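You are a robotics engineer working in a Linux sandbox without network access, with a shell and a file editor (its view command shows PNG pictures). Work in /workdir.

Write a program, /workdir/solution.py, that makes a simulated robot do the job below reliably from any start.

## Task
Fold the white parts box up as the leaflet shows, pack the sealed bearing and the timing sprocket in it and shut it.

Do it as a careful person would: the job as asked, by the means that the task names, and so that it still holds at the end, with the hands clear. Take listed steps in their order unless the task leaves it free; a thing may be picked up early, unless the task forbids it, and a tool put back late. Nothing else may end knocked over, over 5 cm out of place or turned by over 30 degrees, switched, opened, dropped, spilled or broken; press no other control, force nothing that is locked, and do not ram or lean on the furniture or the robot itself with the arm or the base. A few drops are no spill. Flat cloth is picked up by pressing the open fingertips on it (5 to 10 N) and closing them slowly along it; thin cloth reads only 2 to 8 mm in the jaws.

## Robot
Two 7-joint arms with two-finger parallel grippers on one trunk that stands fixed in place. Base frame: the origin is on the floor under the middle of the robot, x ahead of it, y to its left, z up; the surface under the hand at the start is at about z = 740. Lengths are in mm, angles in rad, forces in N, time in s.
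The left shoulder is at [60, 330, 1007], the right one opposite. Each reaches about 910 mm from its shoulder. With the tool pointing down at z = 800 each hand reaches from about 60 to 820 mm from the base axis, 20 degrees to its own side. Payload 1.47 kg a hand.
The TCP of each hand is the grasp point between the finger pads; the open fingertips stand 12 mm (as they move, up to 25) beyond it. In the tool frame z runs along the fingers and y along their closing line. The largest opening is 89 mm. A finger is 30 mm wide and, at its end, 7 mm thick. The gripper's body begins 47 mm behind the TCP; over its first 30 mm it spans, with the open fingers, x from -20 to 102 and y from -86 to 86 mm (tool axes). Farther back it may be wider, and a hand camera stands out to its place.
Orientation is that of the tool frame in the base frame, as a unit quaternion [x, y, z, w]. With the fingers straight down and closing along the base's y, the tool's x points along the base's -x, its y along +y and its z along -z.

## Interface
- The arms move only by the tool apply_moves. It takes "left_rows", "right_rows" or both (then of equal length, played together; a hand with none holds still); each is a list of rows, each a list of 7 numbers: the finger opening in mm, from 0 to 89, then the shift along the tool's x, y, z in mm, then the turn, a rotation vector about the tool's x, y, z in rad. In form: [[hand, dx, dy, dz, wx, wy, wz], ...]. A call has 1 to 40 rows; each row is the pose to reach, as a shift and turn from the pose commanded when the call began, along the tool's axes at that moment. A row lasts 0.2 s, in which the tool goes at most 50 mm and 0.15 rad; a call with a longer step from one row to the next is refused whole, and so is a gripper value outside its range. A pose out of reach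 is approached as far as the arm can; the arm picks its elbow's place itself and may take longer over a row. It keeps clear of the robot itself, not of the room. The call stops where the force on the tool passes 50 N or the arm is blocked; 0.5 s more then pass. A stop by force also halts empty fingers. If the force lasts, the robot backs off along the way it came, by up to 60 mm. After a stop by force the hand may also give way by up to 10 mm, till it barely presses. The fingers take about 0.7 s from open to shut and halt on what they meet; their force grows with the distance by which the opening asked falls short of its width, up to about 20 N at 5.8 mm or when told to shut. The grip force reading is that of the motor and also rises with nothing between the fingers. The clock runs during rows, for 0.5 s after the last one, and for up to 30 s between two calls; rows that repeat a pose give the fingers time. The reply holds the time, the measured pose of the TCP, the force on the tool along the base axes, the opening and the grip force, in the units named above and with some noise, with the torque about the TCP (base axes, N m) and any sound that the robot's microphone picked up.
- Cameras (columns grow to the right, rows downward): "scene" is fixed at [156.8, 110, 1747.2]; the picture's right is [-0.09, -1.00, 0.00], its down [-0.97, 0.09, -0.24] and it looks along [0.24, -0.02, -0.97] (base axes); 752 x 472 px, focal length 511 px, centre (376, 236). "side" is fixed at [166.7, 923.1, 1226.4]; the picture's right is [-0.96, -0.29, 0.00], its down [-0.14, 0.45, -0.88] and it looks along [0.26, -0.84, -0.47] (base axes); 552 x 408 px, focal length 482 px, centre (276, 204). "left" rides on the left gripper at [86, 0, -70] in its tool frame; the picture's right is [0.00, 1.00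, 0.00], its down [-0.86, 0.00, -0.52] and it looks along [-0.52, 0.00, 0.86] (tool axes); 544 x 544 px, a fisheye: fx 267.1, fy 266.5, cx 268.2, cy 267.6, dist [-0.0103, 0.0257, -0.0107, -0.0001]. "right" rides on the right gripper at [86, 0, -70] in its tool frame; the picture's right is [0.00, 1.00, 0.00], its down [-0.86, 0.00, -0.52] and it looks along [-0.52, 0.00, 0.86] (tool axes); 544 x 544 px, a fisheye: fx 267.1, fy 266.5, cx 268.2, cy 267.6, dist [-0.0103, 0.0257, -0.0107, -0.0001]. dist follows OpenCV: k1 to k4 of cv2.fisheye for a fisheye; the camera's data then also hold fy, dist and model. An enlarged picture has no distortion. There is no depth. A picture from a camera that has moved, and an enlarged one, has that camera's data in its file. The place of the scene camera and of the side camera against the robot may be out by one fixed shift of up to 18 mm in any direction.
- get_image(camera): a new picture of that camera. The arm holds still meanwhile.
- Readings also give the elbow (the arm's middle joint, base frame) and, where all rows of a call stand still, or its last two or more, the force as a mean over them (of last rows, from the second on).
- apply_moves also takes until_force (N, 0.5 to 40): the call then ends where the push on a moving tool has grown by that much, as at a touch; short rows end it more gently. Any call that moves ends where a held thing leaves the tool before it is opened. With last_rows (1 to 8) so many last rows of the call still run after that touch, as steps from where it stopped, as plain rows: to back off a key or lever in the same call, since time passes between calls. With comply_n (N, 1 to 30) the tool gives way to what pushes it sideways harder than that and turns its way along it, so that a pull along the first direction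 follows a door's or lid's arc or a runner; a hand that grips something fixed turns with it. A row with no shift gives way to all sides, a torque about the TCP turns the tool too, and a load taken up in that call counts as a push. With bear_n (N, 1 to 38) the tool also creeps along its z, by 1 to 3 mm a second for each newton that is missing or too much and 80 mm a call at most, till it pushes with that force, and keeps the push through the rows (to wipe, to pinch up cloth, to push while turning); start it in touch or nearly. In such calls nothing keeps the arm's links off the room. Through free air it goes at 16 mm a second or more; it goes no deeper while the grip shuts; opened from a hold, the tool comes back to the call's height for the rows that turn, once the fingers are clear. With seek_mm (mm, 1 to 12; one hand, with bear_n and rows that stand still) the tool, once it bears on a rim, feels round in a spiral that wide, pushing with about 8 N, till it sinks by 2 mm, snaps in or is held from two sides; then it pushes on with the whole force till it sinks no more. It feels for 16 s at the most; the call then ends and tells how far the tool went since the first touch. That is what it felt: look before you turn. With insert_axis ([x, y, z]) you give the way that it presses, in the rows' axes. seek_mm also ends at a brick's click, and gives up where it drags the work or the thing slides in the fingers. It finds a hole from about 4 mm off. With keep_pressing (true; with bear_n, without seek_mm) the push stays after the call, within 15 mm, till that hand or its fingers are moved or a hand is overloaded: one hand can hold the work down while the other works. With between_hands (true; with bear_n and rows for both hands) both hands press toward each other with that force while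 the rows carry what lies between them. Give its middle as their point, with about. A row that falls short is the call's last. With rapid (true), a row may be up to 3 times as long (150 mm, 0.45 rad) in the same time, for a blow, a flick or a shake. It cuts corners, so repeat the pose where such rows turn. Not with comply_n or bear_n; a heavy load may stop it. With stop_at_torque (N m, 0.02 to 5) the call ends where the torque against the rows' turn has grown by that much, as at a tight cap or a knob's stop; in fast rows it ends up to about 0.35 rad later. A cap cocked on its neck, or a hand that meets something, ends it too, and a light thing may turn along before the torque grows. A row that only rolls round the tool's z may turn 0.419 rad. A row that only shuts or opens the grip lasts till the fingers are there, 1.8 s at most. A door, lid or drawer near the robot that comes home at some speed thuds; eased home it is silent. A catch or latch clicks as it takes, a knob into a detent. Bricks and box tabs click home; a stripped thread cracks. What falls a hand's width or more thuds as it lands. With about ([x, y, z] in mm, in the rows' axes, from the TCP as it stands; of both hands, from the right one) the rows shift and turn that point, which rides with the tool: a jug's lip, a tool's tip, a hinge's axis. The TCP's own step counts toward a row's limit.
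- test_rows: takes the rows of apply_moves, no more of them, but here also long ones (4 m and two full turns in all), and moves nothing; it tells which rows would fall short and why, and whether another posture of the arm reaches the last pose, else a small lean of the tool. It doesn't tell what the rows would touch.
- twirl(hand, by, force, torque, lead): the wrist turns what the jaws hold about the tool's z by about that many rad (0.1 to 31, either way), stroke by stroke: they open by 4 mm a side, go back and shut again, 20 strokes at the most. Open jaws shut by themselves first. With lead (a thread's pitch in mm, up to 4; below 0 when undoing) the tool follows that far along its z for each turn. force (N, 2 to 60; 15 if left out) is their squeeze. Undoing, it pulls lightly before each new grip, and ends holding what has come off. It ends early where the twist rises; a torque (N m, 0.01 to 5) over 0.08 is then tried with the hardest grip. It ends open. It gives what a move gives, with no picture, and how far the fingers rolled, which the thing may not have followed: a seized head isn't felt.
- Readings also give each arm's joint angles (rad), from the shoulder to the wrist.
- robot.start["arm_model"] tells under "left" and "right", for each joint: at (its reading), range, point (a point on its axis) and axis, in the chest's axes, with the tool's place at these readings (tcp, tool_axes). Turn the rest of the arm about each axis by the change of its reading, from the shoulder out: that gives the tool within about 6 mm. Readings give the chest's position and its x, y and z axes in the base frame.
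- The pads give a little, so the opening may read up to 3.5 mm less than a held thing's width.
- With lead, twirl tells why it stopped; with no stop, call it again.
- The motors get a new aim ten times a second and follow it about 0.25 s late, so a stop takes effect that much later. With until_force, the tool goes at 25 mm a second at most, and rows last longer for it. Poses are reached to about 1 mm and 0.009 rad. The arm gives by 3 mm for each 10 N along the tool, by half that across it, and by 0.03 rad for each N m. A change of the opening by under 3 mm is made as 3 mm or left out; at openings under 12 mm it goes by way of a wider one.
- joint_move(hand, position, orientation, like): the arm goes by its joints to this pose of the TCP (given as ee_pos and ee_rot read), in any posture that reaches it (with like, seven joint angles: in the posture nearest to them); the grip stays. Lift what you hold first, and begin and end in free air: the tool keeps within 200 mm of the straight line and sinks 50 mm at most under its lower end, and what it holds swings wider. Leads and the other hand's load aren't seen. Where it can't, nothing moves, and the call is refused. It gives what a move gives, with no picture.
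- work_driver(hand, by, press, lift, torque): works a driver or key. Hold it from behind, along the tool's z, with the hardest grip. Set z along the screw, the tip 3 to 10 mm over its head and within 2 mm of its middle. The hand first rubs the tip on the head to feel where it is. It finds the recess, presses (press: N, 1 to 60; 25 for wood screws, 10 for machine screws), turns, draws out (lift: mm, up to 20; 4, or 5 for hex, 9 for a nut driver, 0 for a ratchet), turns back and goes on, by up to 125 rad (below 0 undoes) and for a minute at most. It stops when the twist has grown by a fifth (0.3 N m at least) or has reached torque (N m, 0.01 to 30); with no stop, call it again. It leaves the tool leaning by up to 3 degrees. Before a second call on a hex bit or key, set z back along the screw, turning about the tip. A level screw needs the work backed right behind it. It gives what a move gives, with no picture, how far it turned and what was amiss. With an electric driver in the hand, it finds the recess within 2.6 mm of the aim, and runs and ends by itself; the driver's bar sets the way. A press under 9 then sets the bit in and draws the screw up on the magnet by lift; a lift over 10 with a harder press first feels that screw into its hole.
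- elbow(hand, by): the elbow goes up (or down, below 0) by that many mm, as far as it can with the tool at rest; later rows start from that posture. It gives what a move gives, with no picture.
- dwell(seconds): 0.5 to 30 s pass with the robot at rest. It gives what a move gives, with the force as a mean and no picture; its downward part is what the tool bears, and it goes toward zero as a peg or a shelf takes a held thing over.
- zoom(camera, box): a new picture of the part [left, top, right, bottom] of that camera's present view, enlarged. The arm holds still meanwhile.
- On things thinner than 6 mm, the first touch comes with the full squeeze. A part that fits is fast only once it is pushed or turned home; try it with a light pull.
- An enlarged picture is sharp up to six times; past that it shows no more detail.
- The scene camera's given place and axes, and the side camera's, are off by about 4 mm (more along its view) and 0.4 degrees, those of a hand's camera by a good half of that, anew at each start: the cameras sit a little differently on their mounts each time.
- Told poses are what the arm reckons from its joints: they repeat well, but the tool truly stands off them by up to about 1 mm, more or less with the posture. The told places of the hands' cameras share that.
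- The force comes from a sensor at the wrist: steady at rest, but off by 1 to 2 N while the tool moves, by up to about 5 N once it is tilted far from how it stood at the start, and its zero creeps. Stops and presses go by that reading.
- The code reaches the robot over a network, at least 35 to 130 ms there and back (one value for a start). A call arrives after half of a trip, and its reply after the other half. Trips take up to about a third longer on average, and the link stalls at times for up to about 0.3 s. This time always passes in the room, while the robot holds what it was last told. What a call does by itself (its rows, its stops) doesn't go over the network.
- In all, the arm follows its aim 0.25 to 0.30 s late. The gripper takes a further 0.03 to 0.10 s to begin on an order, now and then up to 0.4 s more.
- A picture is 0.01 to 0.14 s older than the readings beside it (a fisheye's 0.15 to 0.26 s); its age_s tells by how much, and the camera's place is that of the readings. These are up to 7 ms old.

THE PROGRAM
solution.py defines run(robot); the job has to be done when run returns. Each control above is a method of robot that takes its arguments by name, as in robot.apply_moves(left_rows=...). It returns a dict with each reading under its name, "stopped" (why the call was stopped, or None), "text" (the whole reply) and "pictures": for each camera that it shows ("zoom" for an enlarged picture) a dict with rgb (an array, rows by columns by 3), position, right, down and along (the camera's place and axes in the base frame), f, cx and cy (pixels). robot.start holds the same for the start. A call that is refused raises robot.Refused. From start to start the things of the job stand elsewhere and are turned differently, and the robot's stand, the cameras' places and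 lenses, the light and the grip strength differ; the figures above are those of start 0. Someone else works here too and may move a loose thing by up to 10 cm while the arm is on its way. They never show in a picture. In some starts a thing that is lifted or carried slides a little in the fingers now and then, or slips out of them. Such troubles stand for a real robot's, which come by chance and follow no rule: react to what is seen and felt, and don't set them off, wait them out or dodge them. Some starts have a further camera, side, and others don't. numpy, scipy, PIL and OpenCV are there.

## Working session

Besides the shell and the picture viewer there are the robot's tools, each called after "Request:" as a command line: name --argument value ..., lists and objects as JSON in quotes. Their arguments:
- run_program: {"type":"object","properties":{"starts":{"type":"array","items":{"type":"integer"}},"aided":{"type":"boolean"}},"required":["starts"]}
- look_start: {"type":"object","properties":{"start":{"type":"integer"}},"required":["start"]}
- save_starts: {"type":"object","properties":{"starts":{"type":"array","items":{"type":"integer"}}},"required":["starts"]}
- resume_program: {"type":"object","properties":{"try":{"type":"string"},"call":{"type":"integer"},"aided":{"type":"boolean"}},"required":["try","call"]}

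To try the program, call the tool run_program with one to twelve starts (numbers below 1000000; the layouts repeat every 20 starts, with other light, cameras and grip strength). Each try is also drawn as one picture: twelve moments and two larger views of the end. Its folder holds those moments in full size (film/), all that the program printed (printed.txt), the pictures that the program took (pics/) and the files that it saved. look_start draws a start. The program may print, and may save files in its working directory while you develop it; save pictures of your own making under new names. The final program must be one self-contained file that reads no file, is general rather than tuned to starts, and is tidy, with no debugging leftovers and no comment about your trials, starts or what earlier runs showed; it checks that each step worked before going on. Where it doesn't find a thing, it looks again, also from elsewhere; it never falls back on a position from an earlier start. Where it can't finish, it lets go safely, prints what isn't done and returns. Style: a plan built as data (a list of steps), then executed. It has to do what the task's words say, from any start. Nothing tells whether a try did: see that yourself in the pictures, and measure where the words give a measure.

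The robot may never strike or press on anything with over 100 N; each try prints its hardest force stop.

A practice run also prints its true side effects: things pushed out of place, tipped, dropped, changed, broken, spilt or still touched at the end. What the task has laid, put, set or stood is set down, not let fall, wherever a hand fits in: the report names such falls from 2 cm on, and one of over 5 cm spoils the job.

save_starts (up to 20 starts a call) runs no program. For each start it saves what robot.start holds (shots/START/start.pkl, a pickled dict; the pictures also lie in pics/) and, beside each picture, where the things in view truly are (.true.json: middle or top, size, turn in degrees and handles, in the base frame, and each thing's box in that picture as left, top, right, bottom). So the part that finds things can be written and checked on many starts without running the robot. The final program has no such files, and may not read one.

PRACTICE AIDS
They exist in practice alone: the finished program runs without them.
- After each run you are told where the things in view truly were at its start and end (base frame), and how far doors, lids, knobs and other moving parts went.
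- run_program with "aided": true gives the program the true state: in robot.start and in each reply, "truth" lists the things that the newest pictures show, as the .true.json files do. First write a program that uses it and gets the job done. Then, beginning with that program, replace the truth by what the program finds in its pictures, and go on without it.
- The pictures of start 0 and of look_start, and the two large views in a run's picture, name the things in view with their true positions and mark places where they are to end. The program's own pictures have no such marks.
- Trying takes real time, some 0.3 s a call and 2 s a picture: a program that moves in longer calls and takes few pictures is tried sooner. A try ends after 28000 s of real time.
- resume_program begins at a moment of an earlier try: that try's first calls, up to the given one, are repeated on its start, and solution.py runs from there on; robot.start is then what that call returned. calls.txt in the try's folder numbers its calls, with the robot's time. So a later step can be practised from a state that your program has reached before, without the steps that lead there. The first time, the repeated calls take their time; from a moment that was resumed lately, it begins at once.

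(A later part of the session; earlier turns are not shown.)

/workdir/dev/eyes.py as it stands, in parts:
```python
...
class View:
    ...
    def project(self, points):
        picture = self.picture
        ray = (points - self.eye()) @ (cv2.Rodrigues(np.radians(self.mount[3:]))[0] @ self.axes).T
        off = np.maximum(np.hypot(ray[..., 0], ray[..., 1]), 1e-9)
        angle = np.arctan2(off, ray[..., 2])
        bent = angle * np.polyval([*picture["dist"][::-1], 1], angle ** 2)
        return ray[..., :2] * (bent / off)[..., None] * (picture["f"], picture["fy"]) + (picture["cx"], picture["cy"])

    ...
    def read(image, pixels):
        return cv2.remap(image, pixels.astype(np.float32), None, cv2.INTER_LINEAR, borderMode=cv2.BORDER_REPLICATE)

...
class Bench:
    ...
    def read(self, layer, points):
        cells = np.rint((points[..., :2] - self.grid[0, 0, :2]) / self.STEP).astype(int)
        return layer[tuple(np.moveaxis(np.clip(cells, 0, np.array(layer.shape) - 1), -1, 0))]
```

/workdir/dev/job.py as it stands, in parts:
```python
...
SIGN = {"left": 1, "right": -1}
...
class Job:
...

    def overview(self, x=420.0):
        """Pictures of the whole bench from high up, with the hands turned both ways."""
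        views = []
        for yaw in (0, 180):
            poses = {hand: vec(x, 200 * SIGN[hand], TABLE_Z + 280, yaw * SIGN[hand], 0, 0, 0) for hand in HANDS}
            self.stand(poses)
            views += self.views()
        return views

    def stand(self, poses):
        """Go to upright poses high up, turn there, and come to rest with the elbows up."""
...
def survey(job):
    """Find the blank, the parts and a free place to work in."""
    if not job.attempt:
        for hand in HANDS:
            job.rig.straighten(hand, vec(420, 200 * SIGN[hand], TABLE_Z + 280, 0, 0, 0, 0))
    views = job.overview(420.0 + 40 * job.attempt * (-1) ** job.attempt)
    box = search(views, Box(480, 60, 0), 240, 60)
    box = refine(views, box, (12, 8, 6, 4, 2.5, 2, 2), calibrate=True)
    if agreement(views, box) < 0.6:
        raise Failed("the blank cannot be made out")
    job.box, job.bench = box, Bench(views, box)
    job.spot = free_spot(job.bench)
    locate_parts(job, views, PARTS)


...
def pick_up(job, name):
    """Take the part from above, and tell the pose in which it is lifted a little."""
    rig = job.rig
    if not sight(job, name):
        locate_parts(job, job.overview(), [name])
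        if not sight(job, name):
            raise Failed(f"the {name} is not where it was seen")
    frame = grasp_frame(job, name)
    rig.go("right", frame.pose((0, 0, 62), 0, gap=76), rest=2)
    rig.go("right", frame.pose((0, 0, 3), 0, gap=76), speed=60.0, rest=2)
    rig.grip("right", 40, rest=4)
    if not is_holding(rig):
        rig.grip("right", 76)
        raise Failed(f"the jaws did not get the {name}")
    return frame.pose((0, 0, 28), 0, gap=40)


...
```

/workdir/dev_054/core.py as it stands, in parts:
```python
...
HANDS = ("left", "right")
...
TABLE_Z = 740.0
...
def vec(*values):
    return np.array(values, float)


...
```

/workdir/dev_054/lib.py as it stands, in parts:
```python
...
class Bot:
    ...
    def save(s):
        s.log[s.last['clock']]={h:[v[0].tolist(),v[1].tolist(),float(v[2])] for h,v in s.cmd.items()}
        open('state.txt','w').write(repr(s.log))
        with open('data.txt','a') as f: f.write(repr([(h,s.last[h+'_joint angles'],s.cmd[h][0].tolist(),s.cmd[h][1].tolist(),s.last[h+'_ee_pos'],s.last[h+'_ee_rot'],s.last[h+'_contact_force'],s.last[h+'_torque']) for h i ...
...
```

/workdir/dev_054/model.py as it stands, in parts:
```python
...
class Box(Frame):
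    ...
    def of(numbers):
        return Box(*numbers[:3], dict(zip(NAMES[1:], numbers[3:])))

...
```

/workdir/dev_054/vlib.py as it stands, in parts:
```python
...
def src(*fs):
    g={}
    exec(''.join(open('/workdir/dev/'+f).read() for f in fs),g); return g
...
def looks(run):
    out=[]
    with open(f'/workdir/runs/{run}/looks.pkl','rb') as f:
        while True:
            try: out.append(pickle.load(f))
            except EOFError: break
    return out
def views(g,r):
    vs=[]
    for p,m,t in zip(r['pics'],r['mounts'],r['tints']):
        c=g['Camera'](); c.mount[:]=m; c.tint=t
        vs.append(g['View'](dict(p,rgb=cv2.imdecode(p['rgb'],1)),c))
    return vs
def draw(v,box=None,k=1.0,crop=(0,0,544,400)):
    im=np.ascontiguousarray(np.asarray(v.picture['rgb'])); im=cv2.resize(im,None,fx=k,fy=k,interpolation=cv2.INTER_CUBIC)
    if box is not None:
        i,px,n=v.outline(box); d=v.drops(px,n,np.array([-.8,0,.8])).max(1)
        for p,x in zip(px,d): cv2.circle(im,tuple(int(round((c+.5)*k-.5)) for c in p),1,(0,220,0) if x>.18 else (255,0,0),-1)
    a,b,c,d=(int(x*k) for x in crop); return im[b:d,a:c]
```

```bash
cd /workdir/dev; cat > /tmp/c.py <<'E'
import sys; sys.path.insert(0,'/workdir/dev')
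from vlib import *
g=src('core.py','model.py','eyes.py'); g['SCORES']={}
ov=[r for r in looks('054_start13') if r['kind']=='' and len(r['pics'])==2 and r['step'].startswith('pack')]
vs=views(g,ov[0])+views(g,ov[1]); box=g['Box'].of(ov[0]['box'])
ims=[]
for v in vs:
    im=draw(v,None,1.4).copy(); p=v.project(np.array([[730,-181,751.]]))[0]; cv2.circle(im,tuple(int(x*1.4) for x in p),30,(255,0,0),1); ims.append(im)
    grid=g['bench_grid']((730,-181),(60,60),2,751.); s,w=g['likeness'](v,'sprocket',grid,2,box); print(p,s[30,30],w[30,30]*1e10,s.max())
Image.fromarray(np.vstack([np.hstack(ims[:2]),np.hstack(ims[2:])])).save('/workdir/v/m.png')
E
python3 /tmp/c.py
```

```text
[102.11 332.96] -0.0114174 5.33702292401382e-06 0.0
[278.52 342.96] 0.07717403 0.0 0.18987304
[499.52  34.4 ] -0.0648008 0.0 0.109908596
[249.02 -23.42] 0.0 0.0 0.0
```

View /workdir/v/m.png

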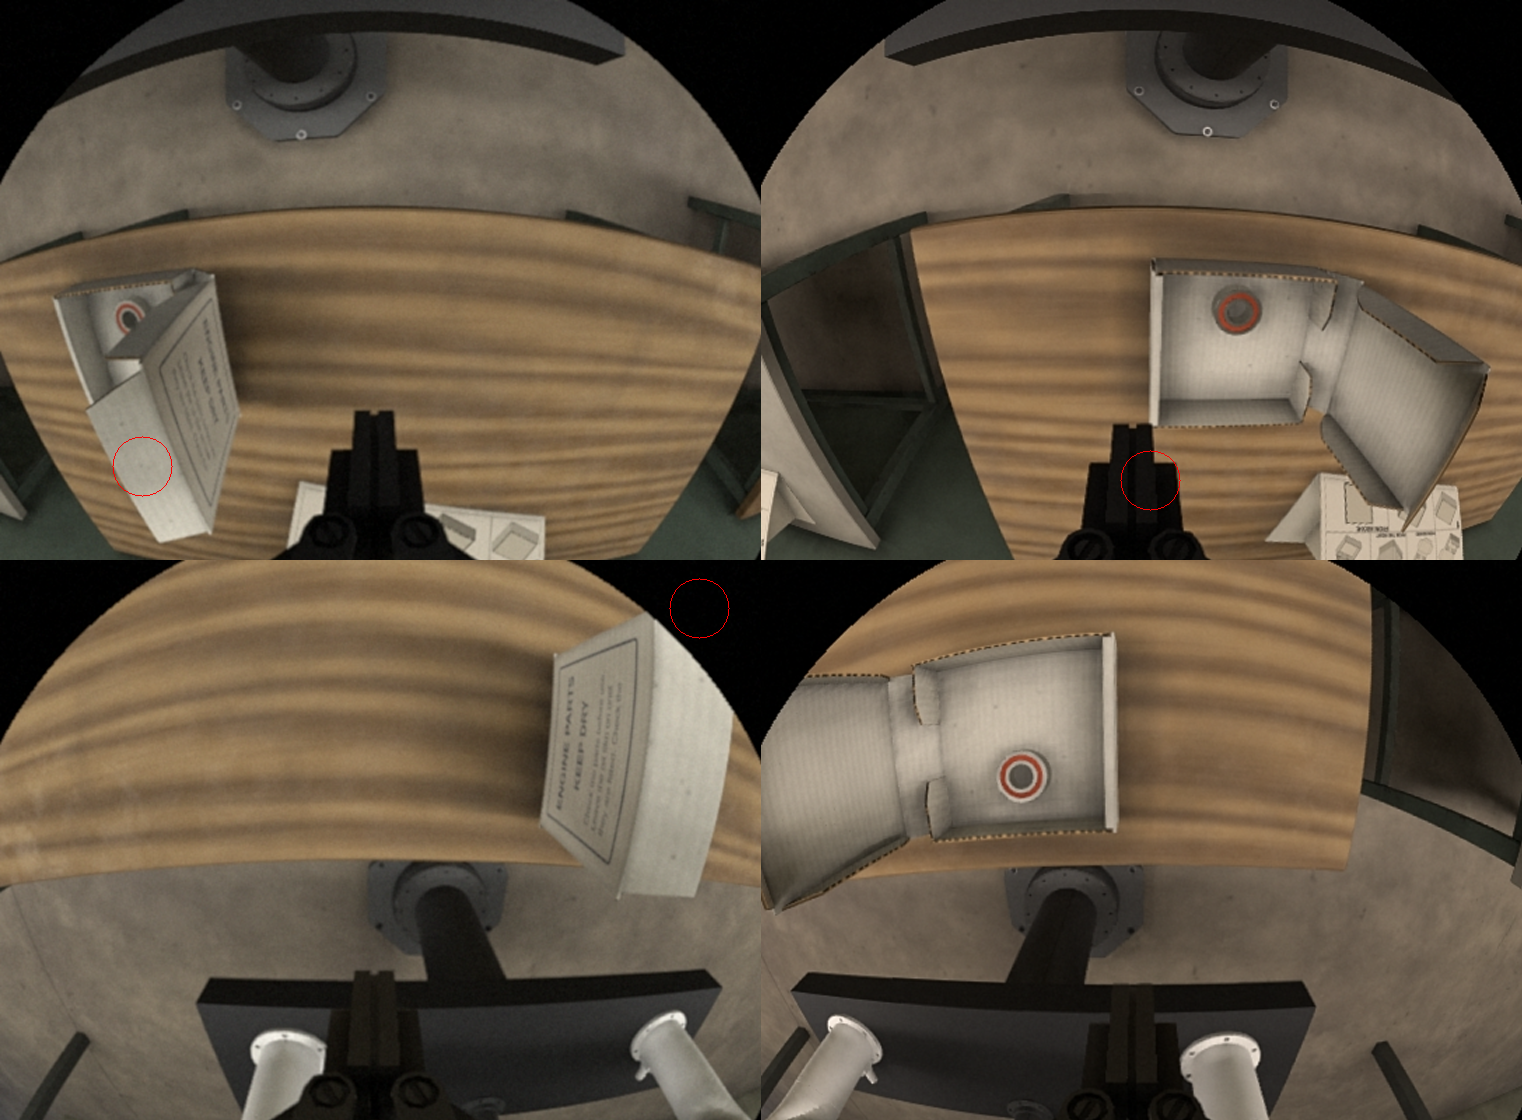

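```bash
cd /workdir/dev; python3 - <<'E'
s=open('job.py').read()
s=s.replace('''    def overview(self, x=420.0):
        """Pictures of the whole bench from high up, with the hands turned both ways."""
        views = []
        for yaw in (0, 180):
            poses = {hand: vec(x, 200 * SIGN[hand], TABLE_Z + 280, yaw * SIGN[hand], 0, 0, 0) for hand in HANDS}
            self.stand(poses)
''','''    def overview(self):
        """Pictures of the whole bench from high up, with the hands turned both ways; from elsewhere at each attempt."""
        views, aside = [], 30 * self.attempt * (-1) ** self.attempt
        for yaw, x in ((0, 420), (180, 520)):
            self.stand({hand: vec(x + aside, (200 - aside / 2) * sign, TABLE_Z + 280, yaw * sign, 0, 0, 0)
                        for hand, sign in SIGN.items()})
''')
s=s.replace("job.overview(420.0 + 40 * job.attempt * (-1) ** job.attempt)","job.overview()")
open('job.py','w').write(s)
E
cat mock.py | head -60; ./mk "PEEKS=['shut']"; python3 mock.py 8 | tail -5
```

```text
import sys,os,pickle,copy; sys.path.insert(0,'/workdir'); os.makedirs('/tmp/mock',exist_ok=True); os.chdir('/tmp/mock')
for f in ('log.txt','looks.pkl'):
    if os.path.exists(f): os.remove(f)
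import numpy as np, solution as S
from scipy.spatial.transform import Rotation as R
n=sys.argv[1] if len(sys.argv)>1 else '8'
L=pickle.load(open(f'/workdir/runs/050_start{n}/looks.pkl','rb'))
class Robot:
    class Refused(Exception): pass
    def __init__(s):
        s.start=pickle.load(open(f'/workdir/shots/{n}/start.pkl','rb')); s.r={k:v for k,v in s.start.items() if k!='pictures'}; s.r['text']=''; s.k=0; s.calls=0; s.pics=0
    def out(s,t): s.r['clock']+=t+.1; s.calls+=1; return dict(s.r)
    def apply_moves(s,**kw):
        for k,rows in kw.items():
            h=k[:-5]; p=np.array(s.r[h+'_ee_pos']); q=R.from_quat(s.r[h+'_ee_rot']); a=np.zeros(7); assert 1<=len(rows)<=40
            for b in np.array(rows):
                d=np.linalg.norm(b[1:4]-a[1:4]); w=(R.from_rotvec(a[4:]).inv()*R.from_rotvec(b[4:])).as_rotvec()
                assert 0<=b[0]<=89 and d<=50 and (np.linalg.norm(w)<=.15 or (d<1e-6 and np.hypot(*w[:2])<1e-6 and abs(w[2])<.419)),(d,w); a=b
            s.r[h+'_ee_pos']=list(p+q.apply(a[1:4])); s.r[h+'_ee_rot']=list((q*R.from_rotvec(a[4:])).as_quat()); s.r[h+'_width']=a[0]
        return s.out(.2*len(rows)+.5)
    def joint_move(s,hand,position,orientation,like):
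        s.r[hand+'_ee_pos']=position; s.r[hand+'_ee_rot']=orientation; s.r[hand+'_joint angles']=like; return s.out(2)
    def dwell(s,seconds): return s.out(seconds)
    def get_image(s,camera):
        s.pics+=1
        if camera not in S.HANDS: return s.out(0)
        h,p,_=L[s.k%4]; s.k+=1; return dict(s.out(0),pictures={camera:p})
S.Crease.felt=lambda s:(5,0); S.Job.confirm=lambda s,h:None; S.is_holding=lambda r:True; S.Rig.bear=lambda s,w,**k:(s.move({h:[p] for h,(p,f) in w.items()},speed=20,rest=2),setattr(s,'clicks',s.clicks+(s.force('right')[0]==0 and 'roll' in S.CUR['step'])),0)[2]
S._track=lambda v,b,p,e:b.folded(e); S.refine0=S.refine; fp=S.find_part
S.find_part=lambda v,n,m,h,b=None: fp(v,n,m,h,b) if h[0]>200 else (np.array(m) if h[0]>100 else S.CUR['job'].parts[n] if abs(S.CUR['job'].parts[n]-m).max()<66 else None)
S.refine=lambda v,b,*a,**k: S.refine0(v,b,*a,**k) if 'find' in S.CUR['step'] else b
X0=float(sys.argv[2]) if len(sys.argv)>2 else None
if X0: S.free_spot=lambda b:S.Box(X0,0,0)
lim=np.array(pickle.load(open(f'/workdir/shots/{n}/start.pkl','rb'))['arm_model']['left']['range']); W={}
_mv=S.Rig.move
def mv(s,ways,**k):
    for h,way in ways.items():
        for p in list(way)[::4]+[list(way)[-1]]:
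            q=s.arms[h].upright_posture(p); m=np.minimum(q-lim[:,0],lim[:,1]-q); e=np.linalg.norm(s.arms[h].forward(q)[0]-p[:3])
            if e>1: m[3]=-9
            key=S.CUR['step'],h
            if key not in W or m.min()<W[key][0]: W[key]=m.min(),m.argmin()+1,p,q
    _mv(s,ways,**k)
if X0: S.Rig.move=mv
r=Robot(); S.run(r)
for k,v in W.items():
    if v[0]<.3: print(k,'%.2f j%d'%v[:2],*v[2:])
pass; print(r.r['clock'],r.calls,r.pics)
Traceback (most recent call last):
  File "/workdir/dev/mock.py", line 45, in <module>
    r=Robot(); S.run(r)
               ~~~~~^^^
  File "/workdir/solution.py", line 1474, in run
    try: _run(robot)
         ~~~~^^^^^^^
  File "/workdir/solution.py", line 1359, in run
    carry_out(job, step)
    ~~~~~~~~~^^^^^^^^^^^
  File "/workdir/solution.py", line 1348, in carry_out
    if tried(job, step.act, job, *step.args) and not step.done:
       ~~~~~^^^^^^^^^^^^^^^^^^^^^^^^^^^^^^^^
  File "/workdir/solution.py", line 1328, in tried
    action(*args)
    ~~~~~~^^^^^^^
  File "/workdir/solution.py", line 1459, in g
    f(job); t=true_box(job.box); say('   got',job.box.numbers()[:3],'true',t and t.numbers()[:3],'spot',job.spot.origin[0],job.parts,*[c.mount for c in job.cameras.values()])
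    ~^^^^^
  File "/workdir/solution.py", line 902, in survey
    locate_parts(job, views, PARTS)
    ~~~~~~~~~~~~^^^^^^^^^^^^^^^^^^^
  File "/workdir/solution.py", line 907, in locate_parts
    if not job.sees(views, name, (500, -50), (340, 500)):
           ~~~~~~~~^^^^^^^^^^^^^^^^^^^^^^^^^^^^^^^^^^^^^
  File "/workdir/solution.py", line 855, in sees
    seen = find_part(views, name, middle, np.broadcast_to(half, 2), self.box, self.bench)
TypeError: <lambda>() takes from 4 to 5 positional arguments but 6 were given
```

```bash
cd /workdir/dev; sed -i 's/S.find_part=lambda v,n,m,h,b=None: fp(v,n,m,h,b)/S.find_part=lambda v,n,m,h,*b: fp(v,n,m,h,*b)/; s/(np.array(m) if h\[0\]>100/(S.SCORES.get(n) and np.array(m) if h[0]>100/' mock.py; python3 mock.py 8 | tail -5
```

```text
The box is folded, packed and shut.
800.4000000000018 451 52
```

Request:
run_program --starts '[20,21,23,24,27,28,33,35,36,37,38,39]' --aided true

```text
start 20: the program ran to its end; ended at 1020 s after 571 calls; force stops 0; side effects: none; picture: runs/055_start20/film.png
truly, at the start (base frame, mm): white parts box middle [485.0, 130.0, 741.0], turned 24.0 degrees; sealed bearing middle [466.0, -147.0, 749.0], turned -23.0 degrees; white parts box inside top [484.0, 132.0, 743.0], turned 24.0 degrees; timing sprocket middle [294.0, -72.0, 750.0], turned 38.0 degrees; white parts box back wall middle [438.0, 238.0, 741.0], turned to -0.0 degrees (shut 90.0, open 0.0); white parts box right back ear middle [540.0, 282.0, 741.0], turned to 0.0 degrees (shut 90.0, open 0.0); white parts box right side middle [587.0, 175.0, 741.0], turned to 0.0 degrees (shut 90.0, open 0.0); white parts box lid middle [393.0, 340.0, 741.0], turned to 0.0 degrees (shut 90.0, open 0.0);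 white parts box left back ear middle [335.0, 192.0, 741.0], turned to 0.0 degrees (shut 90.0, open 0.0); white parts box right lid wing middle [485.0, 384.0, 741.0], turned to 0.0 degrees (shut 90.0, open 0.0); white parts box left side middle [382.0, 85.0, 741.0], turned to 0.0 degrees (shut 90.0, open 0.0); white parts box left lid wing middle [298.0, 302.0, 741.0], turned to 0.0 degrees (shut 90.0, open 0.0); white parts box front wall middle [532.0, 23.0, 741.0], turned to -0.0 degrees (shut 90.0, open 0.0); leaflet middle [767.0, 274.0, 873.0], turned -80.0 degrees; white parts box right front ear middle [635.0, 68.0, 741.0], turned to -0.0 degrees (shut 90.0, open 0.0); white parts box wall top middle [544.0, -3.0, 741.0], turned to -0.0 degrees (shut 90.0, open 0.0)
truly, at the end (base frame, mm): white parts box middle [454.0, -94.0, 741.0], turned 2.0 degrees; white parts box inside top [454.0, -92.0, 743.0], turned 2.0 degrees; white parts box wall top middle [457.0, -182.0, 793.0], turned to 89.4 degrees (shut 90.0, open 0.0); white parts box front wall middle [457.0, -185.0, 767.0], turned to 89.4 degrees (shut 90.0, open 0.0); white parts box lid flap middle [456.0, -174.0, 769.0], turned to 86.5 degrees (shut 90.0, open 0.0); white parts box inner wall middle [456.0, -178.0, 767.0], turned to 89.8 degrees (shut 90.0, open 0.0); white parts box left lid wing middle [374.0, -92.0, 771.0], turned to 95.0 degrees (shut 90.0, open 0.0); white parts box lid middle [454.0, -87.0, 791.0], turned to 93.2 degrees (shut 90.0, open 0.0); white parts box left side middle [367.0, -96.0, 767.0], turned to 89.4 degrees (shut 90.0, open 0.0); white parts box right lid wing middle [533.0, -87.0, 771.0], turned to 97.1 degrees (shut 90.0, open 0.0); white parts box right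 side middle [541.0, -91.0, 767.0], turned to 89.4 degrees (shut 90.0, open 0.0); white parts box back wall middle [451.0, -1.0, 767.0], turned to 87.6 degrees (shut 90.0, open 0.0); leaflet middle [767.0, 274.0, 873.0], turned -80.0 degrees
truly, parts that move: white parts box back wall turns from 90 (shut) to 0 (open) degrees: -0 at the start, -0.1 to 90.1 on the way, 87.6 at the end; white parts box right back ear turns from 90 (shut) to 0 (open) degrees: 0 at the start, -18.9 to 172 on the way, 89.5 at the end; white parts box right side turns from 90 (shut) to 0 (open) degrees: 0 at the start, 0 to 143 on the way, 89.4 at the end; white parts box lid turns from 90 (shut) to 0 (open) degrees: 0 at the start, 0 to 93.2 on the way, 93.2 at the end; white parts box left back ear turns from 90 (shut) to 0 (open) degrees: 0 at the start, -25.5 to 169.6 on the way, 89.5 at the end; white parts box right lid wing turns from 90 (shut) to 0 (open) degrees: 0 at the start, 0 to 172 on the way, 97.1 at the end; white parts box left side turns from 90 (shut) to 0 (open) degrees: 0 at the start, 0 to 145.3 on the way, 89.4 at the end; white parts box left lid wing turns from 90 (shut) to 0 (open) degrees: 0 at the start, 0 to 167.9 on the way, 95 at the end
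The box is folded, packed and shut.

start 21: the program ran to its end; ended at 1071 s after 623 calls; force stops 0; side effects: none; picture: runs/055_start21/film.png
truly, at the start (base frame, mm): white parts box middle [394.0, 214.0, 741.0], turned 22.0 degrees; sealed bearing middle [283.0, -21.0, 749.0], turned 126.0 degrees; white parts box inside top [393.0, 216.0, 743.0], turned 22.0 degrees; timing sprocket middle [432.0, -149.0, 750.0], turned -154.0 degrees; white parts box right back ear middle [453.0, 365.0, 741.0], turned to 0.0 degrees (shut 90.0, open 0.0); white parts box right lid wing middle [401.0, 468.0, 741.0], turned to 0.0 degrees (shut 90.0, open 0.0); white parts box right side middle [498.0, 256.0, 741.0], turned to 0.0 degrees (shut 90.0, open 0.0); white parts box back wall middle [350.0, 323.0, 741.0], turned to -0.0 degrees (shut 90.0, open 0.0); white parts box lid middle [307.0, 427.0, 741.0], turned to 0.0 degrees (shut 90.0, open 0.0); white parts box lid flap middle [267.0, 526.0, 741.0], turned to 0.0 degrees (shut 90.0, open 0.0); leaflet middle [719.0, 174.0, 873.0], turned -101.0 degrees; white parts box right front ear middle [542.0, 148.0, 741.0], turned to -0.0 degrees (shut 90.0, open 0.0); white parts box left lid wing middle [212.0, 391.0, 741.0], turned to 0.0 degrees (shut 90.0, open 0.0); white parts box left back ear middle [246.0, 280.0, 741.0], turned to 0.0 degrees (shut 90.0, open 0.0); white parts box front wall middle [438.0, 106.0, 741.0], turned to -0.0 degrees (shut 90.0, open 0.0); white parts box left side middle [290.0, 172.0, 741.0], turned to 0.0 degrees (shut 90.0, open 0.0)
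truly, at the end (base frame, mm): white parts box inside top [406.0, -92.0, 743.0], turned 2.0 degrees; white parts box wall top middle [409.0, -183.0, 793.0], turned to 87.5 degrees (shut 90.0, open 0.0); white parts box front wall middle [409.0, -186.0, 767.0], turned to 89.4 degrees (shut 90.0, open 0.0); white parts box lid flap middle [408.0, -174.0, 769.0], turned to 86.5 degrees (shut 90.0, open 0.0); white parts box inner wall middle [408.0, -179.0, 768.0], turned to 91.7 degrees (shut 90.0, open 0.0); white parts box lid middle [406.0, -87.0, 791.0], turned to 93.3 degrees (shut 90.0, open 0.0); white parts box left lid wing middle [326.0, -93.0, 771.0], turned to 96.9 degrees (shut 90.0, open 0.0); white parts box right front ear middle [466.0, -181.0, 767.0], turned to 89.6 degrees (shut 90.0, open 0.0); white parts box left side middle [319.0, -97.0, 767.0], turned to 89.4 degrees (shut 90.0, open 0.0); white parts box right lid wing middle [485.0, -88.0, 771.0], turned to 97.5 degrees (shut 90.0, open 0.0); white parts box right side middle [493.0, -92.0, 767.0], turned to 89.4 degrees (shut 90.0, open 0.0); white parts box back wall middle [403.0, -1.0, 767.0], turned to 87.6 degrees (shut 90.0, open 0.0); leaflet middle [719.0, 174.0, 873.0], turned -101.0 degrees
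truly, parts that move: white parts box right back ear turns from 90 (shut) to 0 (open) degrees: 0 at the start, -22 to 171.4 on the way, 89.5 at the end; white parts box right lid wing turns from 90 (shut) to 0 (open) degrees: 0 at the start, 0 to 172 on the way, 97.5 at the end; white parts box right side turns from 90 (shut) to 0 (open) degrees: 0 at the start, 0 to 144.1 on the way, 89.4 at the end; white parts box back wall turns from 90 (shut) to 0 (open) degrees: -0 at the start, -0.1 to 89.8 on the way, 87.6 at the end; white parts box lid turns from 90 (shut) to 0 (open) degrees: 0 at the start, 0 to 93.3 on the way, 93.3 at the end; white parts box lid flap turns from 90 (shut) to 0 (open) degrees: 0 at the start, 0 to 112.7 on the way, 86.5 at the end; white parts box right front ear turns from 90 (shut) to 0 (open) degrees: -0 at the start, -22 to 170.4 on the way, 89.6 at the end; white parts box left lid wing turns from 90 (shut) to 0 (open) degrees: 0 at the start, 0 to 171.7 on the way, 96.9 at the end
TROUBLE move the bearing out of the way : the jaws did not get the bearing
The box is folded, packed and shut.

start 23: the program ran to its end; ended at 1025 s after 552 calls; force stops 0; side effects: none; picture: runs/055_start23/film.png
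truly, at the start (base frame, mm): white parts box middle [470.0, 31.0, 741.0], turned 22.0 degrees; sealed bearing middle [275.0, -210.0, 749.0], turned 142.0 degrees; white parts box inside top [469.0, 33.0, 743.0], turned 22.0 degrees; timing sprocket middle [545.0, -210.0, 750.0], turned -62.0 degrees; white parts box back wall middle [426.0, 140.0, 741.0], turned to -0.0 degrees (shut 90.0, open 0.0); white parts box right back ear middle [530.0, 181.0, 741.0], turned to 0.0 degrees (shut 90.0, open 0.0); white parts box right side middle [574.0, 73.0, 741.0], turned to 0.0 degrees (shut 90.0, open 0.0); white parts box left back ear middle [322.0, 97.0, 741.0], turned to 0.0 degrees (shut 90.0, open 0.0); white parts box left side middle [366.0, -11.0, 741.0], turned to 0.0 degrees (shut 90.0, open 0.0); white parts box lid middle [384.0, 244.0, 741.0], turned to 0.0 degrees (shut 90.0, open 0.0); white parts box right lid wing middle [477.0, 285.0, 741.0], turned to 0.0 degrees (shut 90.0, open 0.0); white parts box front wall middle [514.0, -78.0, 741.0], turned to -0.0 degrees (shut 90.0, open 0.0); white parts box left lid wing middle [288.0, 209.0, 741.0], turned to 0.0 degrees (shut 90.0, open 0.0); white parts box right front ear middle [618.0, -36.0, 741.0], turned to -0.0 degrees (shut 90.0, open 0.0); white parts box wall top middle [525.0, -104.0, 741.0], turned to -0.0 degrees (shut 90.0, open 0.0); white parts box left front ear middle [410.0, -120.0, 741.0], turned to -0.0 degrees (shut 90.0, open 0.0)
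truly, at the end (base frame, mm): white parts box inside top [452.0, -94.0, 743.0], turned 2.0 degrees; white parts box wall top middle [455.0, -184.0, 793.0], turned to 89.8 degrees (shut 90.0, open 0.0); white parts box front wall middle [455.0, -187.0, 767.0], turned to 89.4 degrees (shut 90.0, open 0.0); white parts box lid flap middle [454.0, -176.0, 769.0], turned to 86.4 degrees (shut 90.0, open 0.0); white parts box inner wall middle [454.0, -180.0, 767.0], turned to 89.4 degrees (shut 90.0, open 0.0); white parts box left lid wing middle [372.0, -94.0, 771.0], turned to 96.3 degrees (shut 90.0, open 0.0); white parts box lid middle [452.0, -88.0, 791.0], turned to 93.3 degrees (shut 90.0, open 0.0); white parts box left side middle [365.0, -98.0, 767.0], turned to 89.4 degrees (shut 90.0, open 0.0); white parts box right lid wing middle [531.0, -89.0, 771.0], turned to 97.9 degrees (shut 90.0, open 0.0); white parts box right side middle [539.0, -93.0, 767.0], turned to 89.4 degrees (shut 90.0, open 0.0); white parts box back wall middle [449.0, -3.0, 767.0], turned to 87.6 degrees (shut 90.0, open 0.0)
truly, parts that move: white parts box back wall turns from 90 (shut) to 0 (open) degrees: -0 at the start, -1.7 to 89.2 on the way, 87.6 at the end; white parts box right back ear turns from 90 (shut) to 0 (open) degrees: 0 at the start, -23.8 to 171.7 on the way, 89.5 at the end; white parts box right side turns from 90 (shut) to 0 (open) degrees: 0 at the start, 0 to 144.8 on the way, 89.4 at the end; white parts box left back ear turns from 90 (shut) to 0 (open) degrees: 0 at the start, -25.1 to 171.4 on the way, 89.5 at the end; white parts box left side turns from 90 (shut) to 0 (open) degrees: 0 at the start, 0 to 145.2 on the way, 89.4 at the end; white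 parts box lid turns from 90 (shut) to 0 (open) degrees: 0 at the start, -0.8 to 93.3 on the way, 93.3 at the end; white parts box right lid wing turns from 90 (shut) to 0 (open) degrees: 0 at the start, 0 to 172 on the way, 97.9 at the end; white parts box front wall turns from 90 (shut) to 0 (open) degrees: -0 at the start, -0 to 90.7 on the way, 89.4 at the end
The box is folded, packed and shut.

start 24: the program ran to its end; ended at 1009 s after 562 calls; force stops 0; side effects: none; picture: runs/055_start24/film.png
truly, at the start (base frame, mm): white parts box middle [394.0, 109.0, 741.0], turned -4.0 degrees; sealed bearing middle [436.0, -235.0, 749.0], turned -146.0 degrees; white parts box inside top [395.0, 111.0, 743.0], turned -4.0 degrees; timing sprocket middle [522.0, -245.0, 750.0], turned 61.0 degrees; white parts box front wall middle [387.0, -8.0, 741.0], turned to -0.0 degrees (shut 90.0, open 0.0); white parts box wall top middle [386.0, -37.0, 741.0], turned to -0.0 degrees (shut 90.0, open 0.0); white parts box left side middle [283.0, 116.0, 741.0], turned to -0.0 degrees (shut 90.0, open 0.0); white parts box inner wall middle [384.0, -65.0, 741.0], turned to 0.0 degrees (shut 90.0, open 0.0); white parts box right side middle [506.0, 102.0, 741.0], turned to 0.0 degrees (shut 90.0, open 0.0); white parts box left front ear middle [275.0, -2.0, 741.0], turned to -0.0 degrees (shut 90.0, open 0.0); white parts box right front ear middle [499.0, -15.0, 741.0], turned to -0.0 degrees (shut 90.0, open 0.0); white parts box back wall middle [402.0, 226.0, 741.0], turned to -0.0 degrees (shut 90.0, open 0.0); white parts box left back ear middle [290.0, 232.0, 741.0], turned to 0.0 degrees (shut 90.0, open 0.0); white parts box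 right back ear middle [513.0, 219.0, 741.0], turned to 0.0 degrees (shut 90.0, open 0.0); white parts box lid middle [409.0, 338.0, 741.0], turned to 0.0 degrees (shut 90.0, open 0.0); white parts box left lid wing middle [307.0, 347.0, 741.0], turned to 0.0 degrees (shut 90.0, open 0.0)
truly, at the end (base frame, mm): white parts box middle [449.0, -97.0, 741.0], turned 1.0 degrees; white parts box inside top [449.0, -95.0, 743.0], turned 1.0 degrees; white parts box wall top middle [450.0, -185.0, 793.0], turned to 89.6 degrees (shut 90.0, open 0.0); white parts box front wall middle [450.0, -189.0, 767.0], turned to 89.4 degrees (shut 90.0, open 0.0); white parts box lid flap middle [450.0, -177.0, 769.0], turned to 86.6 degrees (shut 90.0, open 0.0); white parts box inner wall middle [450.0, -182.0, 767.0], turned to 89.6 degrees (shut 90.0, open 0.0); white parts box lid middle [449.0, -90.0, 791.0], turned to 93.1 degrees (shut 90.0, open 0.0); white parts box left lid wing middle [370.0, -94.0, 771.0], turned to 97.4 degrees (shut 90.0, open 0.0); white parts box left side middle [363.0, -98.0, 767.0], turned to 89.4 degrees (shut 90.0, open 0.0); white parts box right lid wing middle [529.0, -92.0, 771.0], turned to 97.8 degrees (shut 90.0, open 0.0); white parts box right side middle [536.0, -96.0, 767.0], turned to 89.4 degrees (shut 90.0, open 0.0); white parts box back wall middle [448.0, -4.0, 767.0], turned to 87.6 degrees (shut 90.0, open 0.0)
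truly, parts that move: white parts box front wall turns from 90 (shut) to 0 (open) degrees: -0 at the start, -0 to 90.7 on the way, 89.4 at the end; white parts box wall top turns from 90 (shut) to 0 (open) degrees: -0 at the start, -0 to 98.2 on the way, 89.6 at the end; white parts box left side turns from 90 (shut) to 0 (open) degrees: -0 at the start, -0 to 145.3 on the way, 89.4 at the end; white parts box inner wall turns from 90 (shut) to 0 (open) degrees: 0 at the start, 0 to 109.4 on the way, 89.6 at the end; white parts box right side turns from 90 (shut) to 0 (open) degrees: 0 at the start, 0 to 143.7 on the way, 89.4 at the end; white parts box left front ear turns from 90 (shut) to 0 (open) degrees: -0 at the start, -25.5 to 170.6 on the way, 89.6 at the end; white parts box right front ear turns from 90 (shut) to 0 (open) degrees: -0 at the start, -20.8 to 170.6 on the way, 89.6 at the end; white parts box back wall turns from 90 (shut) to 0 (open) degrees: -0 at the start, -0.1 to 90.1 on the way, 87.6 at the end
The box is folded, packed and shut.

start 27: the program ran to its end; ended at 921 s after 519 calls; force stops 0; side effects: none; picture: runs/055_start27/film.png
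truly, at the start (base frame, mm): white parts box middle [490.0, 57.0, 741.0], turned 2.0 degrees; sealed bearing middle [323.0, -253.0, 749.0], turned -153.0 degrees; white parts box inside top [489.0, 59.0, 743.0], turned 2.0 degrees; timing sprocket middle [423.0, -282.0, 750.0], turned 103.0 degrees; white parts box back wall middle [486.0, 174.0, 741.0], turned to -0.0 degrees (shut 90.0, open 0.0); white parts box left back ear middle [375.0, 171.0, 741.0], turned to 0.0 degrees (shut 90.0, open 0.0); white parts box left side middle [377.0, 54.0, 741.0], turned to 0.0 degrees (shut 90.0, open 0.0); white parts box inner wall middle [494.0, -118.0, 741.0], turned to 0.0 degrees (shut 90.0, open 0.0); white parts box right back ear middle [598.0, 177.0, 741.0], turned to 0.0 degrees (shut 90.0, open 0.0); white parts box wall top middle [493.0, -89.0, 741.0], turned to -0.0 degrees (shut 90.0, open 0.0); white parts box right side middle [602.0, 60.0, 741.0], turned to 0.0 degrees (shut 90.0, open 0.0); white parts box left front ear middle [381.0, -63.0, 741.0], turned to -0.0 degrees (shut 90.0, open 0.0); white parts box lid middle [484.0, 286.0, 741.0], turned to 0.0 degrees (shut 90.0, open 0.0); white parts box left lid wing middle [381.0, 287.0, 741.0], turned to 0.0 degrees (shut 90.0, open 0.0); white parts box front wall middle [493.0, -60.0, 741.0], turned to -0.0 degrees (shut 90.0, open 0.0); white parts box right lid wing middle [585.0, 292.0, 741.0], turned to 0.0 degrees (shut 90.0, open 0.0)
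truly, at the end (base frame, mm): white parts box middle [451.0, -94.0, 741.0], turned 1.0 degrees; white parts box inside top [451.0, -92.0, 743.0], turned 1.0 degrees; white parts box wall top middle [452.0, -182.0, 793.0], turned to 89.5 degrees (shut 90.0, open 0.0); white parts box front wall middle [452.0, -186.0, 767.0], turned to 89.4 degrees (shut 90.0, open 0.0); white parts box lid flap middle [452.0, -174.0, 769.0], turned to 86.6 degrees (shut 90.0, open 0.0); white parts box inner wall middle [452.0, -178.0, 767.0], turned to 89.7 degrees (shut 90.0, open 0.0); white parts box lid middle [451.0, -87.0, 791.0], turned to 93.2 degrees (shut 90.0, open 0.0); white parts box left lid wing middle [371.0, -91.0, 771.0], turned to 96.4 degrees (shut 90.0, open 0.0); white parts box left side middle [364.0, -95.0, 767.0], turned to 89.4 degrees (shut 90.0, open 0.0); white parts box right lid wing middle [530.0, -88.0, 771.0], turned to 97.5 degrees (shut 90.0, open 0.0); white parts box right side middle [538.0, -92.0, 767.0], turned to 89.4 degrees (shut 90.0, open 0.0); white parts box back wall middle [449.0, -1.0, 767.0], turned to 87.6 degrees (shut 90.0, open 0.0)
truly, parts that move: white parts box back wall turns from 90 (shut) to 0 (open) degrees: -0 at the start, -0.3 to 90.5 on the way, 87.6 at the end; white parts box left back ear turns from 90 (shut) to 0 (open) degrees: 0 at the start, -24.8 to 169.6 on the way, 89.5 at the end; white parts box left side turns from 90 (shut) to 0 (open) degrees: 0 at the start, 0 to 145.1 on the way, 89.4 at the end; white parts box inner wall turns from 90 (shut) to 0 (open) degrees: 0 at the start, 0 to 107.8 on the way, 89.7 at the end; white parts box right back ear turns from 90 (shut) to 0 (open) degrees: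 0 at the start, -20.3 to 172 on the way, 89.5 at the end; white parts box wall top turns from 90 (shut) to 0 (open) degrees: -0 at the start, -0 to 98.2 on the way, 89.5 at the end; white parts box right side turns from 90 (shut) to 0 (open) degrees: 0 at the start, 0 to 143.5 on the way, 89.4 at the end; white parts box left front ear turns from 90 (shut) to 0 (open) degrees: -0 at the start, -24.8 to 171.3 on the way, 89.6 at the end
The box is folded, packed and shut.

start 28: the program ran to its end; ended at 978 s after 546 calls; force stops 0; side effects: none; picture: runs/055_start28/film.png
truly, at the start (base frame, mm): white parts box middle [466.0, 94.0, 741.0], turned 30.0 degrees; sealed bearing middle [449.0, -127.0, 749.0], turned -120.0 degrees; white parts box inside top [466.0, 96.0, 743.0], turned 30.0 degrees; timing sprocket middle [681.0, -139.0, 750.0], turned 62.0 degrees; white parts box right back ear middle [504.0, 252.0, 741.0], turned to 0.0 degrees (shut 90.0, open 0.0); leaflet middle [807.0, 268.0, 873.0], turned -81.0 degrees; white parts box right side middle [563.0, 151.0, 741.0], turned to -0.0 degrees (shut 90.0, open 0.0); white parts box right lid wing middle [437.0, 347.0, 741.0], turned to 0.0 degrees (shut 90.0, open 0.0); white parts box back wall middle [407.0, 196.0, 741.0], turned to -0.0 degrees (shut 90.0, open 0.0); white parts box right front ear middle [622.0, 50.0, 741.0], turned to -0.0 degrees (shut 90.0, open 0.0); white parts box left front ear middle [429.0, -64.0, 741.0], turned to -0.0 degrees (shut 90.0, open 0.0); white parts box lid middle [350.0, 292.0, 741.0], turned to 0.0 degrees (shut 90.0, open 0.0); white parts box inner wall middle [555.0, -56.0, 741.0], turned to -0.0 degrees (shut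 90.0, open 0.0); white parts box wall top middle [540.0, -32.0, 741.0], turned to -0.0 degrees (shut 90.0, open 0.0); white parts box front wall middle [526.0, -7.0, 741.0], turned to -0.0 degrees (shut 90.0, open 0.0); white parts box left side middle [370.0, 38.0, 741.0], turned to 0.0 degrees (shut 90.0, open 0.0)
truly, at the end (base frame, mm): white parts box middle [476.0, -96.0, 741.0], turned 2.0 degrees; white parts box inside top [475.0, -94.0, 743.0], turned 2.0 degrees; white parts box wall top middle [478.0, -184.0, 793.0], turned to 90.2 degrees (shut 90.0, open 0.0); white parts box front wall middle [478.0, -188.0, 767.0], turned to 89.4 degrees (shut 90.0, open 0.0); white parts box lid flap middle [478.0, -176.0, 769.0], turned to 86.5 degrees (shut 90.0, open 0.0); white parts box inner wall middle [478.0, -180.0, 767.0], turned to 89.0 degrees (shut 90.0, open 0.0); white parts box lid middle [475.0, -89.0, 791.0], turned to 93.3 degrees (shut 90.0, open 0.0); white parts box left lid wing middle [395.0, -94.0, 771.0], turned to 95.5 degrees (shut 90.0, open 0.0); white parts box left side middle [389.0, -98.0, 767.0], turned to 89.4 degrees (shut 90.0, open 0.0); white parts box right lid wing middle [555.0, -89.0, 771.0], turned to 97.3 degrees (shut 90.0, open 0.0); white parts box right side middle [562.0, -93.0, 767.0], turned to 89.4 degrees (shut 90.0, open 0.0); white parts box back wall middle [473.0, -3.0, 767.0], turned to 87.6 degrees (shut 90.0, open 0.0)
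truly, parts that move: white parts box right back ear turns from 90 (shut) to 0 (open) degrees: 0 at the start, -19.1 to 171.9 on the way, 89.5 at the end; white parts box right side turns from 90 (shut) to 0 (open) degrees: -0 at the start, -0 to 143.1 on the way, 89.4 at the end; white parts box right lid wing turns from 90 (shut) to 0 (open) degrees: 0 at the start, 0 to 172 on the way, 97.3 at the end; white parts box back wall turns from 90 (shut) to 0 (open) degrees: -0 at the start, -0.2 to 90.2 on the way, 87.6 at the end; white parts box right front ear turns from 90 (shut) to 0 (open) degrees: -0 at the start, -19.2 to 170.2 on the way, 89.6 at the end; white parts box left front ear turns from 90 (shut) to 0 (open) degrees: -0 at the start, -25.8 to 171.3 on the way, 89.6 at the end; white parts box lid turns from 90 (shut) to 0 (open) degrees: 0 at the start, 0 to 93.3 on the way, 93.3 at the end; white parts box inner wall turns from 90 (shut) to 0 (open) degrees: -0 at the start, -0 to 109.4 on the way, 89 at the end
The box is folded, packed and shut.

start 33: the program ran to its end; ended at 1055 s after 581 calls; force stops 0; side effects: none; picture: runs/055_start33/film.png
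truly, at the start (base frame, mm): white parts box middle [535.0, 61.0, 741.0], turned -21.0 degrees; sealed bearing middle [541.0, -216.0, 749.0], turned -160.0 degrees; white parts box inside top [536.0, 63.0, 743.0], turned -21.0 degrees; timing sprocket middle [730.0, -181.0, 750.0], turned -112.0 degrees; white parts box back wall middle [576.0, 171.0, 741.0], turned to -0.0 degrees (shut 90.0, open 0.0); white parts box lid middle [616.0, 276.0, 741.0], turned to 0.0 degrees (shut 90.0, open 0.0); white parts box right lid wing middle [713.0, 243.0, 741.0], turned to 0.0 degrees (shut 90.0, open 0.0); white parts box right back ear middle [681.0, 131.0, 741.0], turned to 0.0 degrees (shut 90.0, open 0.0); white parts box left lid wing middle [522.0, 315.0, 741.0], turned to 0.0 degrees (shut 90.0, open 0.0); white parts box left back ear middle [471.0, 210.0, 741.0], turned to 0.0 degrees (shut 90.0, open 0.0); white parts box lid flap middle [654.0, 376.0, 741.0], turned to 0.0 degrees (shut 90.0, open 0.0); white parts box right side middle [640.0, 22.0, 741.0], turned to 0.0 degrees (shut 90.0, open 0.0); white parts box left side middle [430.0, 101.0, 741.0], turned to 0.0 degrees (shut 90.0, open 0.0); white parts box inner wall middle [473.0, -102.0, 741.0], turned to 0.0 degrees (shut 90.0, open 0.0); leaflet middle [885.0, 268.0, 873.0], turned -105.0 degrees; white parts box wall top middle [483.0, -76.0, 741.0], turned to -0.0 degrees (shut 90.0, open 0.0)
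truly, at the end (base frame, mm): white parts box inside top [509.0, -91.0, 743.0], turned 0.0 degrees; white parts box wall top middle [509.0, -182.0, 793.0], turned to 90.4 degrees (shut 90.0, open 0.0); white parts box front wall middle [509.0, -185.0, 767.0], turned to 89.4 degrees (shut 90.0, open 0.0); white parts box lid flap middle [509.0, -173.0, 769.0], turned to 86.6 degrees (shut 90.0, open 0.0); white parts box inner wall middle [509.0, -178.0, 767.0], turned to 88.8 degrees (shut 90.0, open 0.0); white parts box lid middle [509.0, -86.0, 791.0], turned to 93.1 degrees (shut 90.0, open 0.0); white parts box left lid wing middle [430.0, -89.0, 771.0], turned to 97.9 degrees (shut 90.0, open 0.0); white parts box left side middle [422.0, -93.0, 767.0], turned to 89.5 degrees (shut 90.0, open 0.0); white parts box right lid wing middle [588.0, -89.0, 772.0], turned to 98.1 degrees (shut 90.0, open 0.0); white parts box right side middle [596.0, -93.0, 767.0], turned to 89.3 degrees (shut 90.0, open 0.0); white parts box back wall middle [509.0, 0.0, 767.0], turned to 87.6 degrees (shut 90.0, open 0.0)
truly, parts that move: white parts box back wall turns from 90 (shut) to 0 (open) degrees: -0 at the start, -0.7 to 90 on the way, 87.6 at the end; white parts box lid turns from 90 (shut) to 0 (open) degrees: 0 at the start, -0.1 to 93.1 on the way, 93.1 at the end; white parts box right lid wing turns from 90 (shut) to 0 (open) degrees: 0 at the start, 0 to 172 on the way, 98.1 at the end; white parts box right back ear turns from 90 (shut) to 0 (open) degrees: 0 at the start, -19 to 172 on the way, 89.5 at the end; white parts box left lid wing turns from 90 (shut) to 0 (open) degrees: 0 at the start, 0 to 172 on the way, 97.9 at the end; white parts box left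 back ear turns from 90 (shut) to 0 (open) degrees: 0 at the start, -22 to 170 on the way, 89.4 at the end; white parts box lid flap turns from 90 (shut) to 0 (open) degrees: 0 at the start, 0 to 115 on the way, 86.6 at the end; white parts box right side turns from 90 (shut) to 0 (open) degrees: 0 at the start, 0 to 143 on the way, 89.3 at the end
TROUBLE pack the sprocket : a move was cut short (stopped in row 3 (right hand): the held thing left the tool; the commanded pose is now the measured one)
The box is folded, packed and shut.

start 35: the program ran to its end; ended at 1050 s after 593 calls; force stops 0; side effects: none; picture: runs/055_start35/film.png
truly, at the start (base frame, mm): white parts box middle [406.0, 133.0, 741.0], turned -5.0 degrees; sealed bearing middle [494.0, -111.0, 749.0], turned -134.0 degrees; white parts box inside top [407.0, 134.0, 743.0], turned -5.0 degrees; timing sprocket middle [576.0, -114.0, 750.0], turned 164.0 degrees; white parts box back wall middle [417.0, 250.0, 741.0], turned to -0.0 degrees (shut 90.0, open 0.0); white parts box inner wall middle [391.0, -41.0, 741.0], turned to 0.0 degrees (shut 90.0, open 0.0); white parts box right side middle [518.0, 123.0, 741.0], turned to 0.0 degrees (shut 90.0, open 0.0); white parts box right back ear middle [528.0, 239.0, 741.0], turned to 0.0 degrees (shut 90.0, open 0.0); white parts box wall top middle [393.0, -13.0, 741.0], turned to -0.0 degrees (shut 90.0, open 0.0); white parts box left side middle [295.0, 143.0, 741.0], turned to 0.0 degrees (shut 90.0, open 0.0); white parts box left back ear middle [305.0, 259.0, 741.0], turned to 0.0 degrees (shut 90.0, open 0.0); white parts box front wall middle [396.0, 16.0, 741.0], turned to -0.0 degrees (shut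 90.0, open 0.0); white parts box right front ear middle [507.0, 6.0, 741.0], turned to -0.0 degrees (shut 90.0, open 0.0); white parts box lid middle [427.0, 361.0, 741.0], turned to 0.0 degrees (shut 90.0, open 0.0); white parts box right lid wing middle [529.0, 355.0, 741.0], turned to 0.0 degrees (shut 90.0, open 0.0); white parts box left front ear middle [284.0, 26.0, 741.0], turned to -0.0 degrees (shut 90.0, open 0.0)
truly, at the end (base frame, mm): white parts box inside top [452.0, -96.0, 743.0], turned 1.0 degrees; white parts box wall top middle [453.0, -186.0, 793.0], turned to 88.5 degrees (shut 90.0, open 0.0); white parts box front wall middle [453.0, -190.0, 767.0], turned to 89.4 degrees (shut 90.0, open 0.0); white parts box lid flap middle [453.0, -178.0, 769.0], turned to 86.4 degrees (shut 90.0, open 0.0); white parts box inner wall middle [453.0, -183.0, 768.0], turned to 90.7 degrees (shut 90.0, open 0.0); white parts box lid middle [451.0, -91.0, 791.0], turned to 93.3 degrees (shut 90.0, open 0.0); white parts box left lid wing middle [372.0, -95.0, 771.0], turned to 96.1 degrees (shut 90.0, open 0.0); white parts box left side middle [365.0, -99.0, 767.0], turned to 89.4 degrees (shut 90.0, open 0.0); white parts box right lid wing middle [531.0, -92.0, 771.0], turned to 97.7 degrees (shut 90.0, open 0.0); white parts box right side middle [538.0, -96.0, 767.0], turned to 89.4 degrees (shut 90.0, open 0.0); white parts box back wall middle [450.0, -5.0, 767.0], turned to 87.6 degrees (shut 90.0, open 0.0)
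truly, parts that move: white parts box back wall turns from 90 (shut) to 0 (open) degrees: -0 at the start, -1.5 to 89.5 on the way, 87.6 at the end; white parts box inner wall turns from 90 (shut) to 0 (open) degrees: 0 at the start, 0 to 108.5 on the way, 90.7 at the end; white parts box right side turns from 90 (shut) to 0 (open) degrees: 0 at the start, 0 to 143.5 on the way, 89.4 at the end; white parts box right back ear turns from 90 (shut) to 0 (open) degrees: 0 at the start, -20.3 to 172 on the way, 89.5 at the end; white parts box wall top turns from 90 (shut) to 0 (open) degrees: -0 at the start, -0 to 98.2 on the way, 88.5 at the end; white parts box left side turns from 90 (shut) to 0 (open) degrees: 0 at the start, 0 to 145.5 on the way, 89.4 at the end; white parts box left back ear turns from 90 (shut) to 0 (open) degrees: 0 at the start, -25.8 to 170.3 on the way, 89.5 at the end; white parts box front wall turns from 90 (shut) to 0 (open) degrees: -0 at the start, -0 to 90.7 on the way, 89.4 at the end
The box is folded, packed and shut.

start 36: the program ran to its end; ended at 988 s after 572 calls; force stops 0; side effects: none; picture: runs/055_start36/film.png
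truly, at the start (base frame, mm): white parts box middle [564.0, 100.0, 741.0], turned -2.0 degrees; sealed bearing middle [410.0, -139.0, 749.0], turned -41.0 degrees; white parts box inside top [564.0, 102.0, 743.0], turned -2.0 degrees; timing sprocket middle [536.0, -243.0, 750.0], turned -106.0 degrees; white parts box left back ear middle [456.0, 220.0, 741.0], turned to 0.0 degrees (shut 90.0, open 0.0); white parts box back wall middle [568.0, 217.0, 741.0], turned to -0.0 degrees (shut 90.0, open 0.0); white parts box left side middle [452.0, 103.0, 741.0], turned to 0.0 degrees (shut 90.0, open 0.0); white parts box left lid wing middle [469.0, 335.0, 741.0], turned to 0.0 degrees (shut 90.0, open 0.0); white parts box lid middle [571.0, 329.0, 741.0], turned to 0.0 degrees (shut 90.0, open 0.0); white parts box right back ear middle [680.0, 213.0, 741.0], turned to 0.0 degrees (shut 90.0, open 0.0); white parts box right lid wing middle [673.0, 329.0, 741.0], turned to 0.0 degrees (shut 90.0, open 0.0); white parts box right side middle [676.0, 96.0, 741.0], turned to 0.0 degrees (shut 90.0, open 0.0); white parts box left front ear middle [449.0, -14.0, 741.0], turned to -0.0 degrees (shut 90.0, open 0.0); white parts box inner wall middle [559.0, -75.0, 741.0], turned to 0.0 degrees (shut 90.0, open 0.0); white parts box lid flap middle [574.0, 436.0, 741.0], turned to 0.0 degrees (shut 90.0, open 0.0); white parts box front wall middle [561.0, -17.0, 741.0], turned to -0.0 degrees (shut 90.0, open 0.0)
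truly, at the end (base frame, mm): white parts box middle [481.0, -95.0, 741.0], turned 1.0 degrees; white parts box inside top [481.0, -93.0, 743.0], turned 1.0 degrees; white parts box wall top middle [482.0, -183.0, 793.0], turned to 90.2 degrees (shut 90.0, open 0.0); white parts box front wall middle [482.0, -187.0, 767.0], turned to 89.4 degrees (shut 90.0, open 0.0); white parts box inner wall middle [482.0, -179.0, 767.0], turned to 89.0 degrees (shut 90.0, open 0.0); white parts box lid flap middle [481.0, -175.0, 768.0], turned to 86.3 degrees (shut 90.0, open 0.0); white parts box lid middle [481.0, -88.0, 791.0], turned to 93.4 degrees (shut 90.0, open 0.0); white parts box left lid wing middle [401.0, -92.0, 771.0], turned to 95.9 degrees (shut 90.0, open 0.0); white parts box left side middle [394.0, -96.0, 767.0], turned to 89.4 degrees (shut 90.0, open 0.0); white parts box right lid wing middle [560.0, -90.0, 771.0], turned to 97.5 degrees (shut 90.0, open 0.0); white parts box right side middle [567.0, -94.0, 767.0], turned to 89.4 degrees (shut 90.0, open 0.0); white parts box back wall middle [480.0, -2.0, 767.0], turned to 87.6 degrees (shut 90.0, open 0.0)
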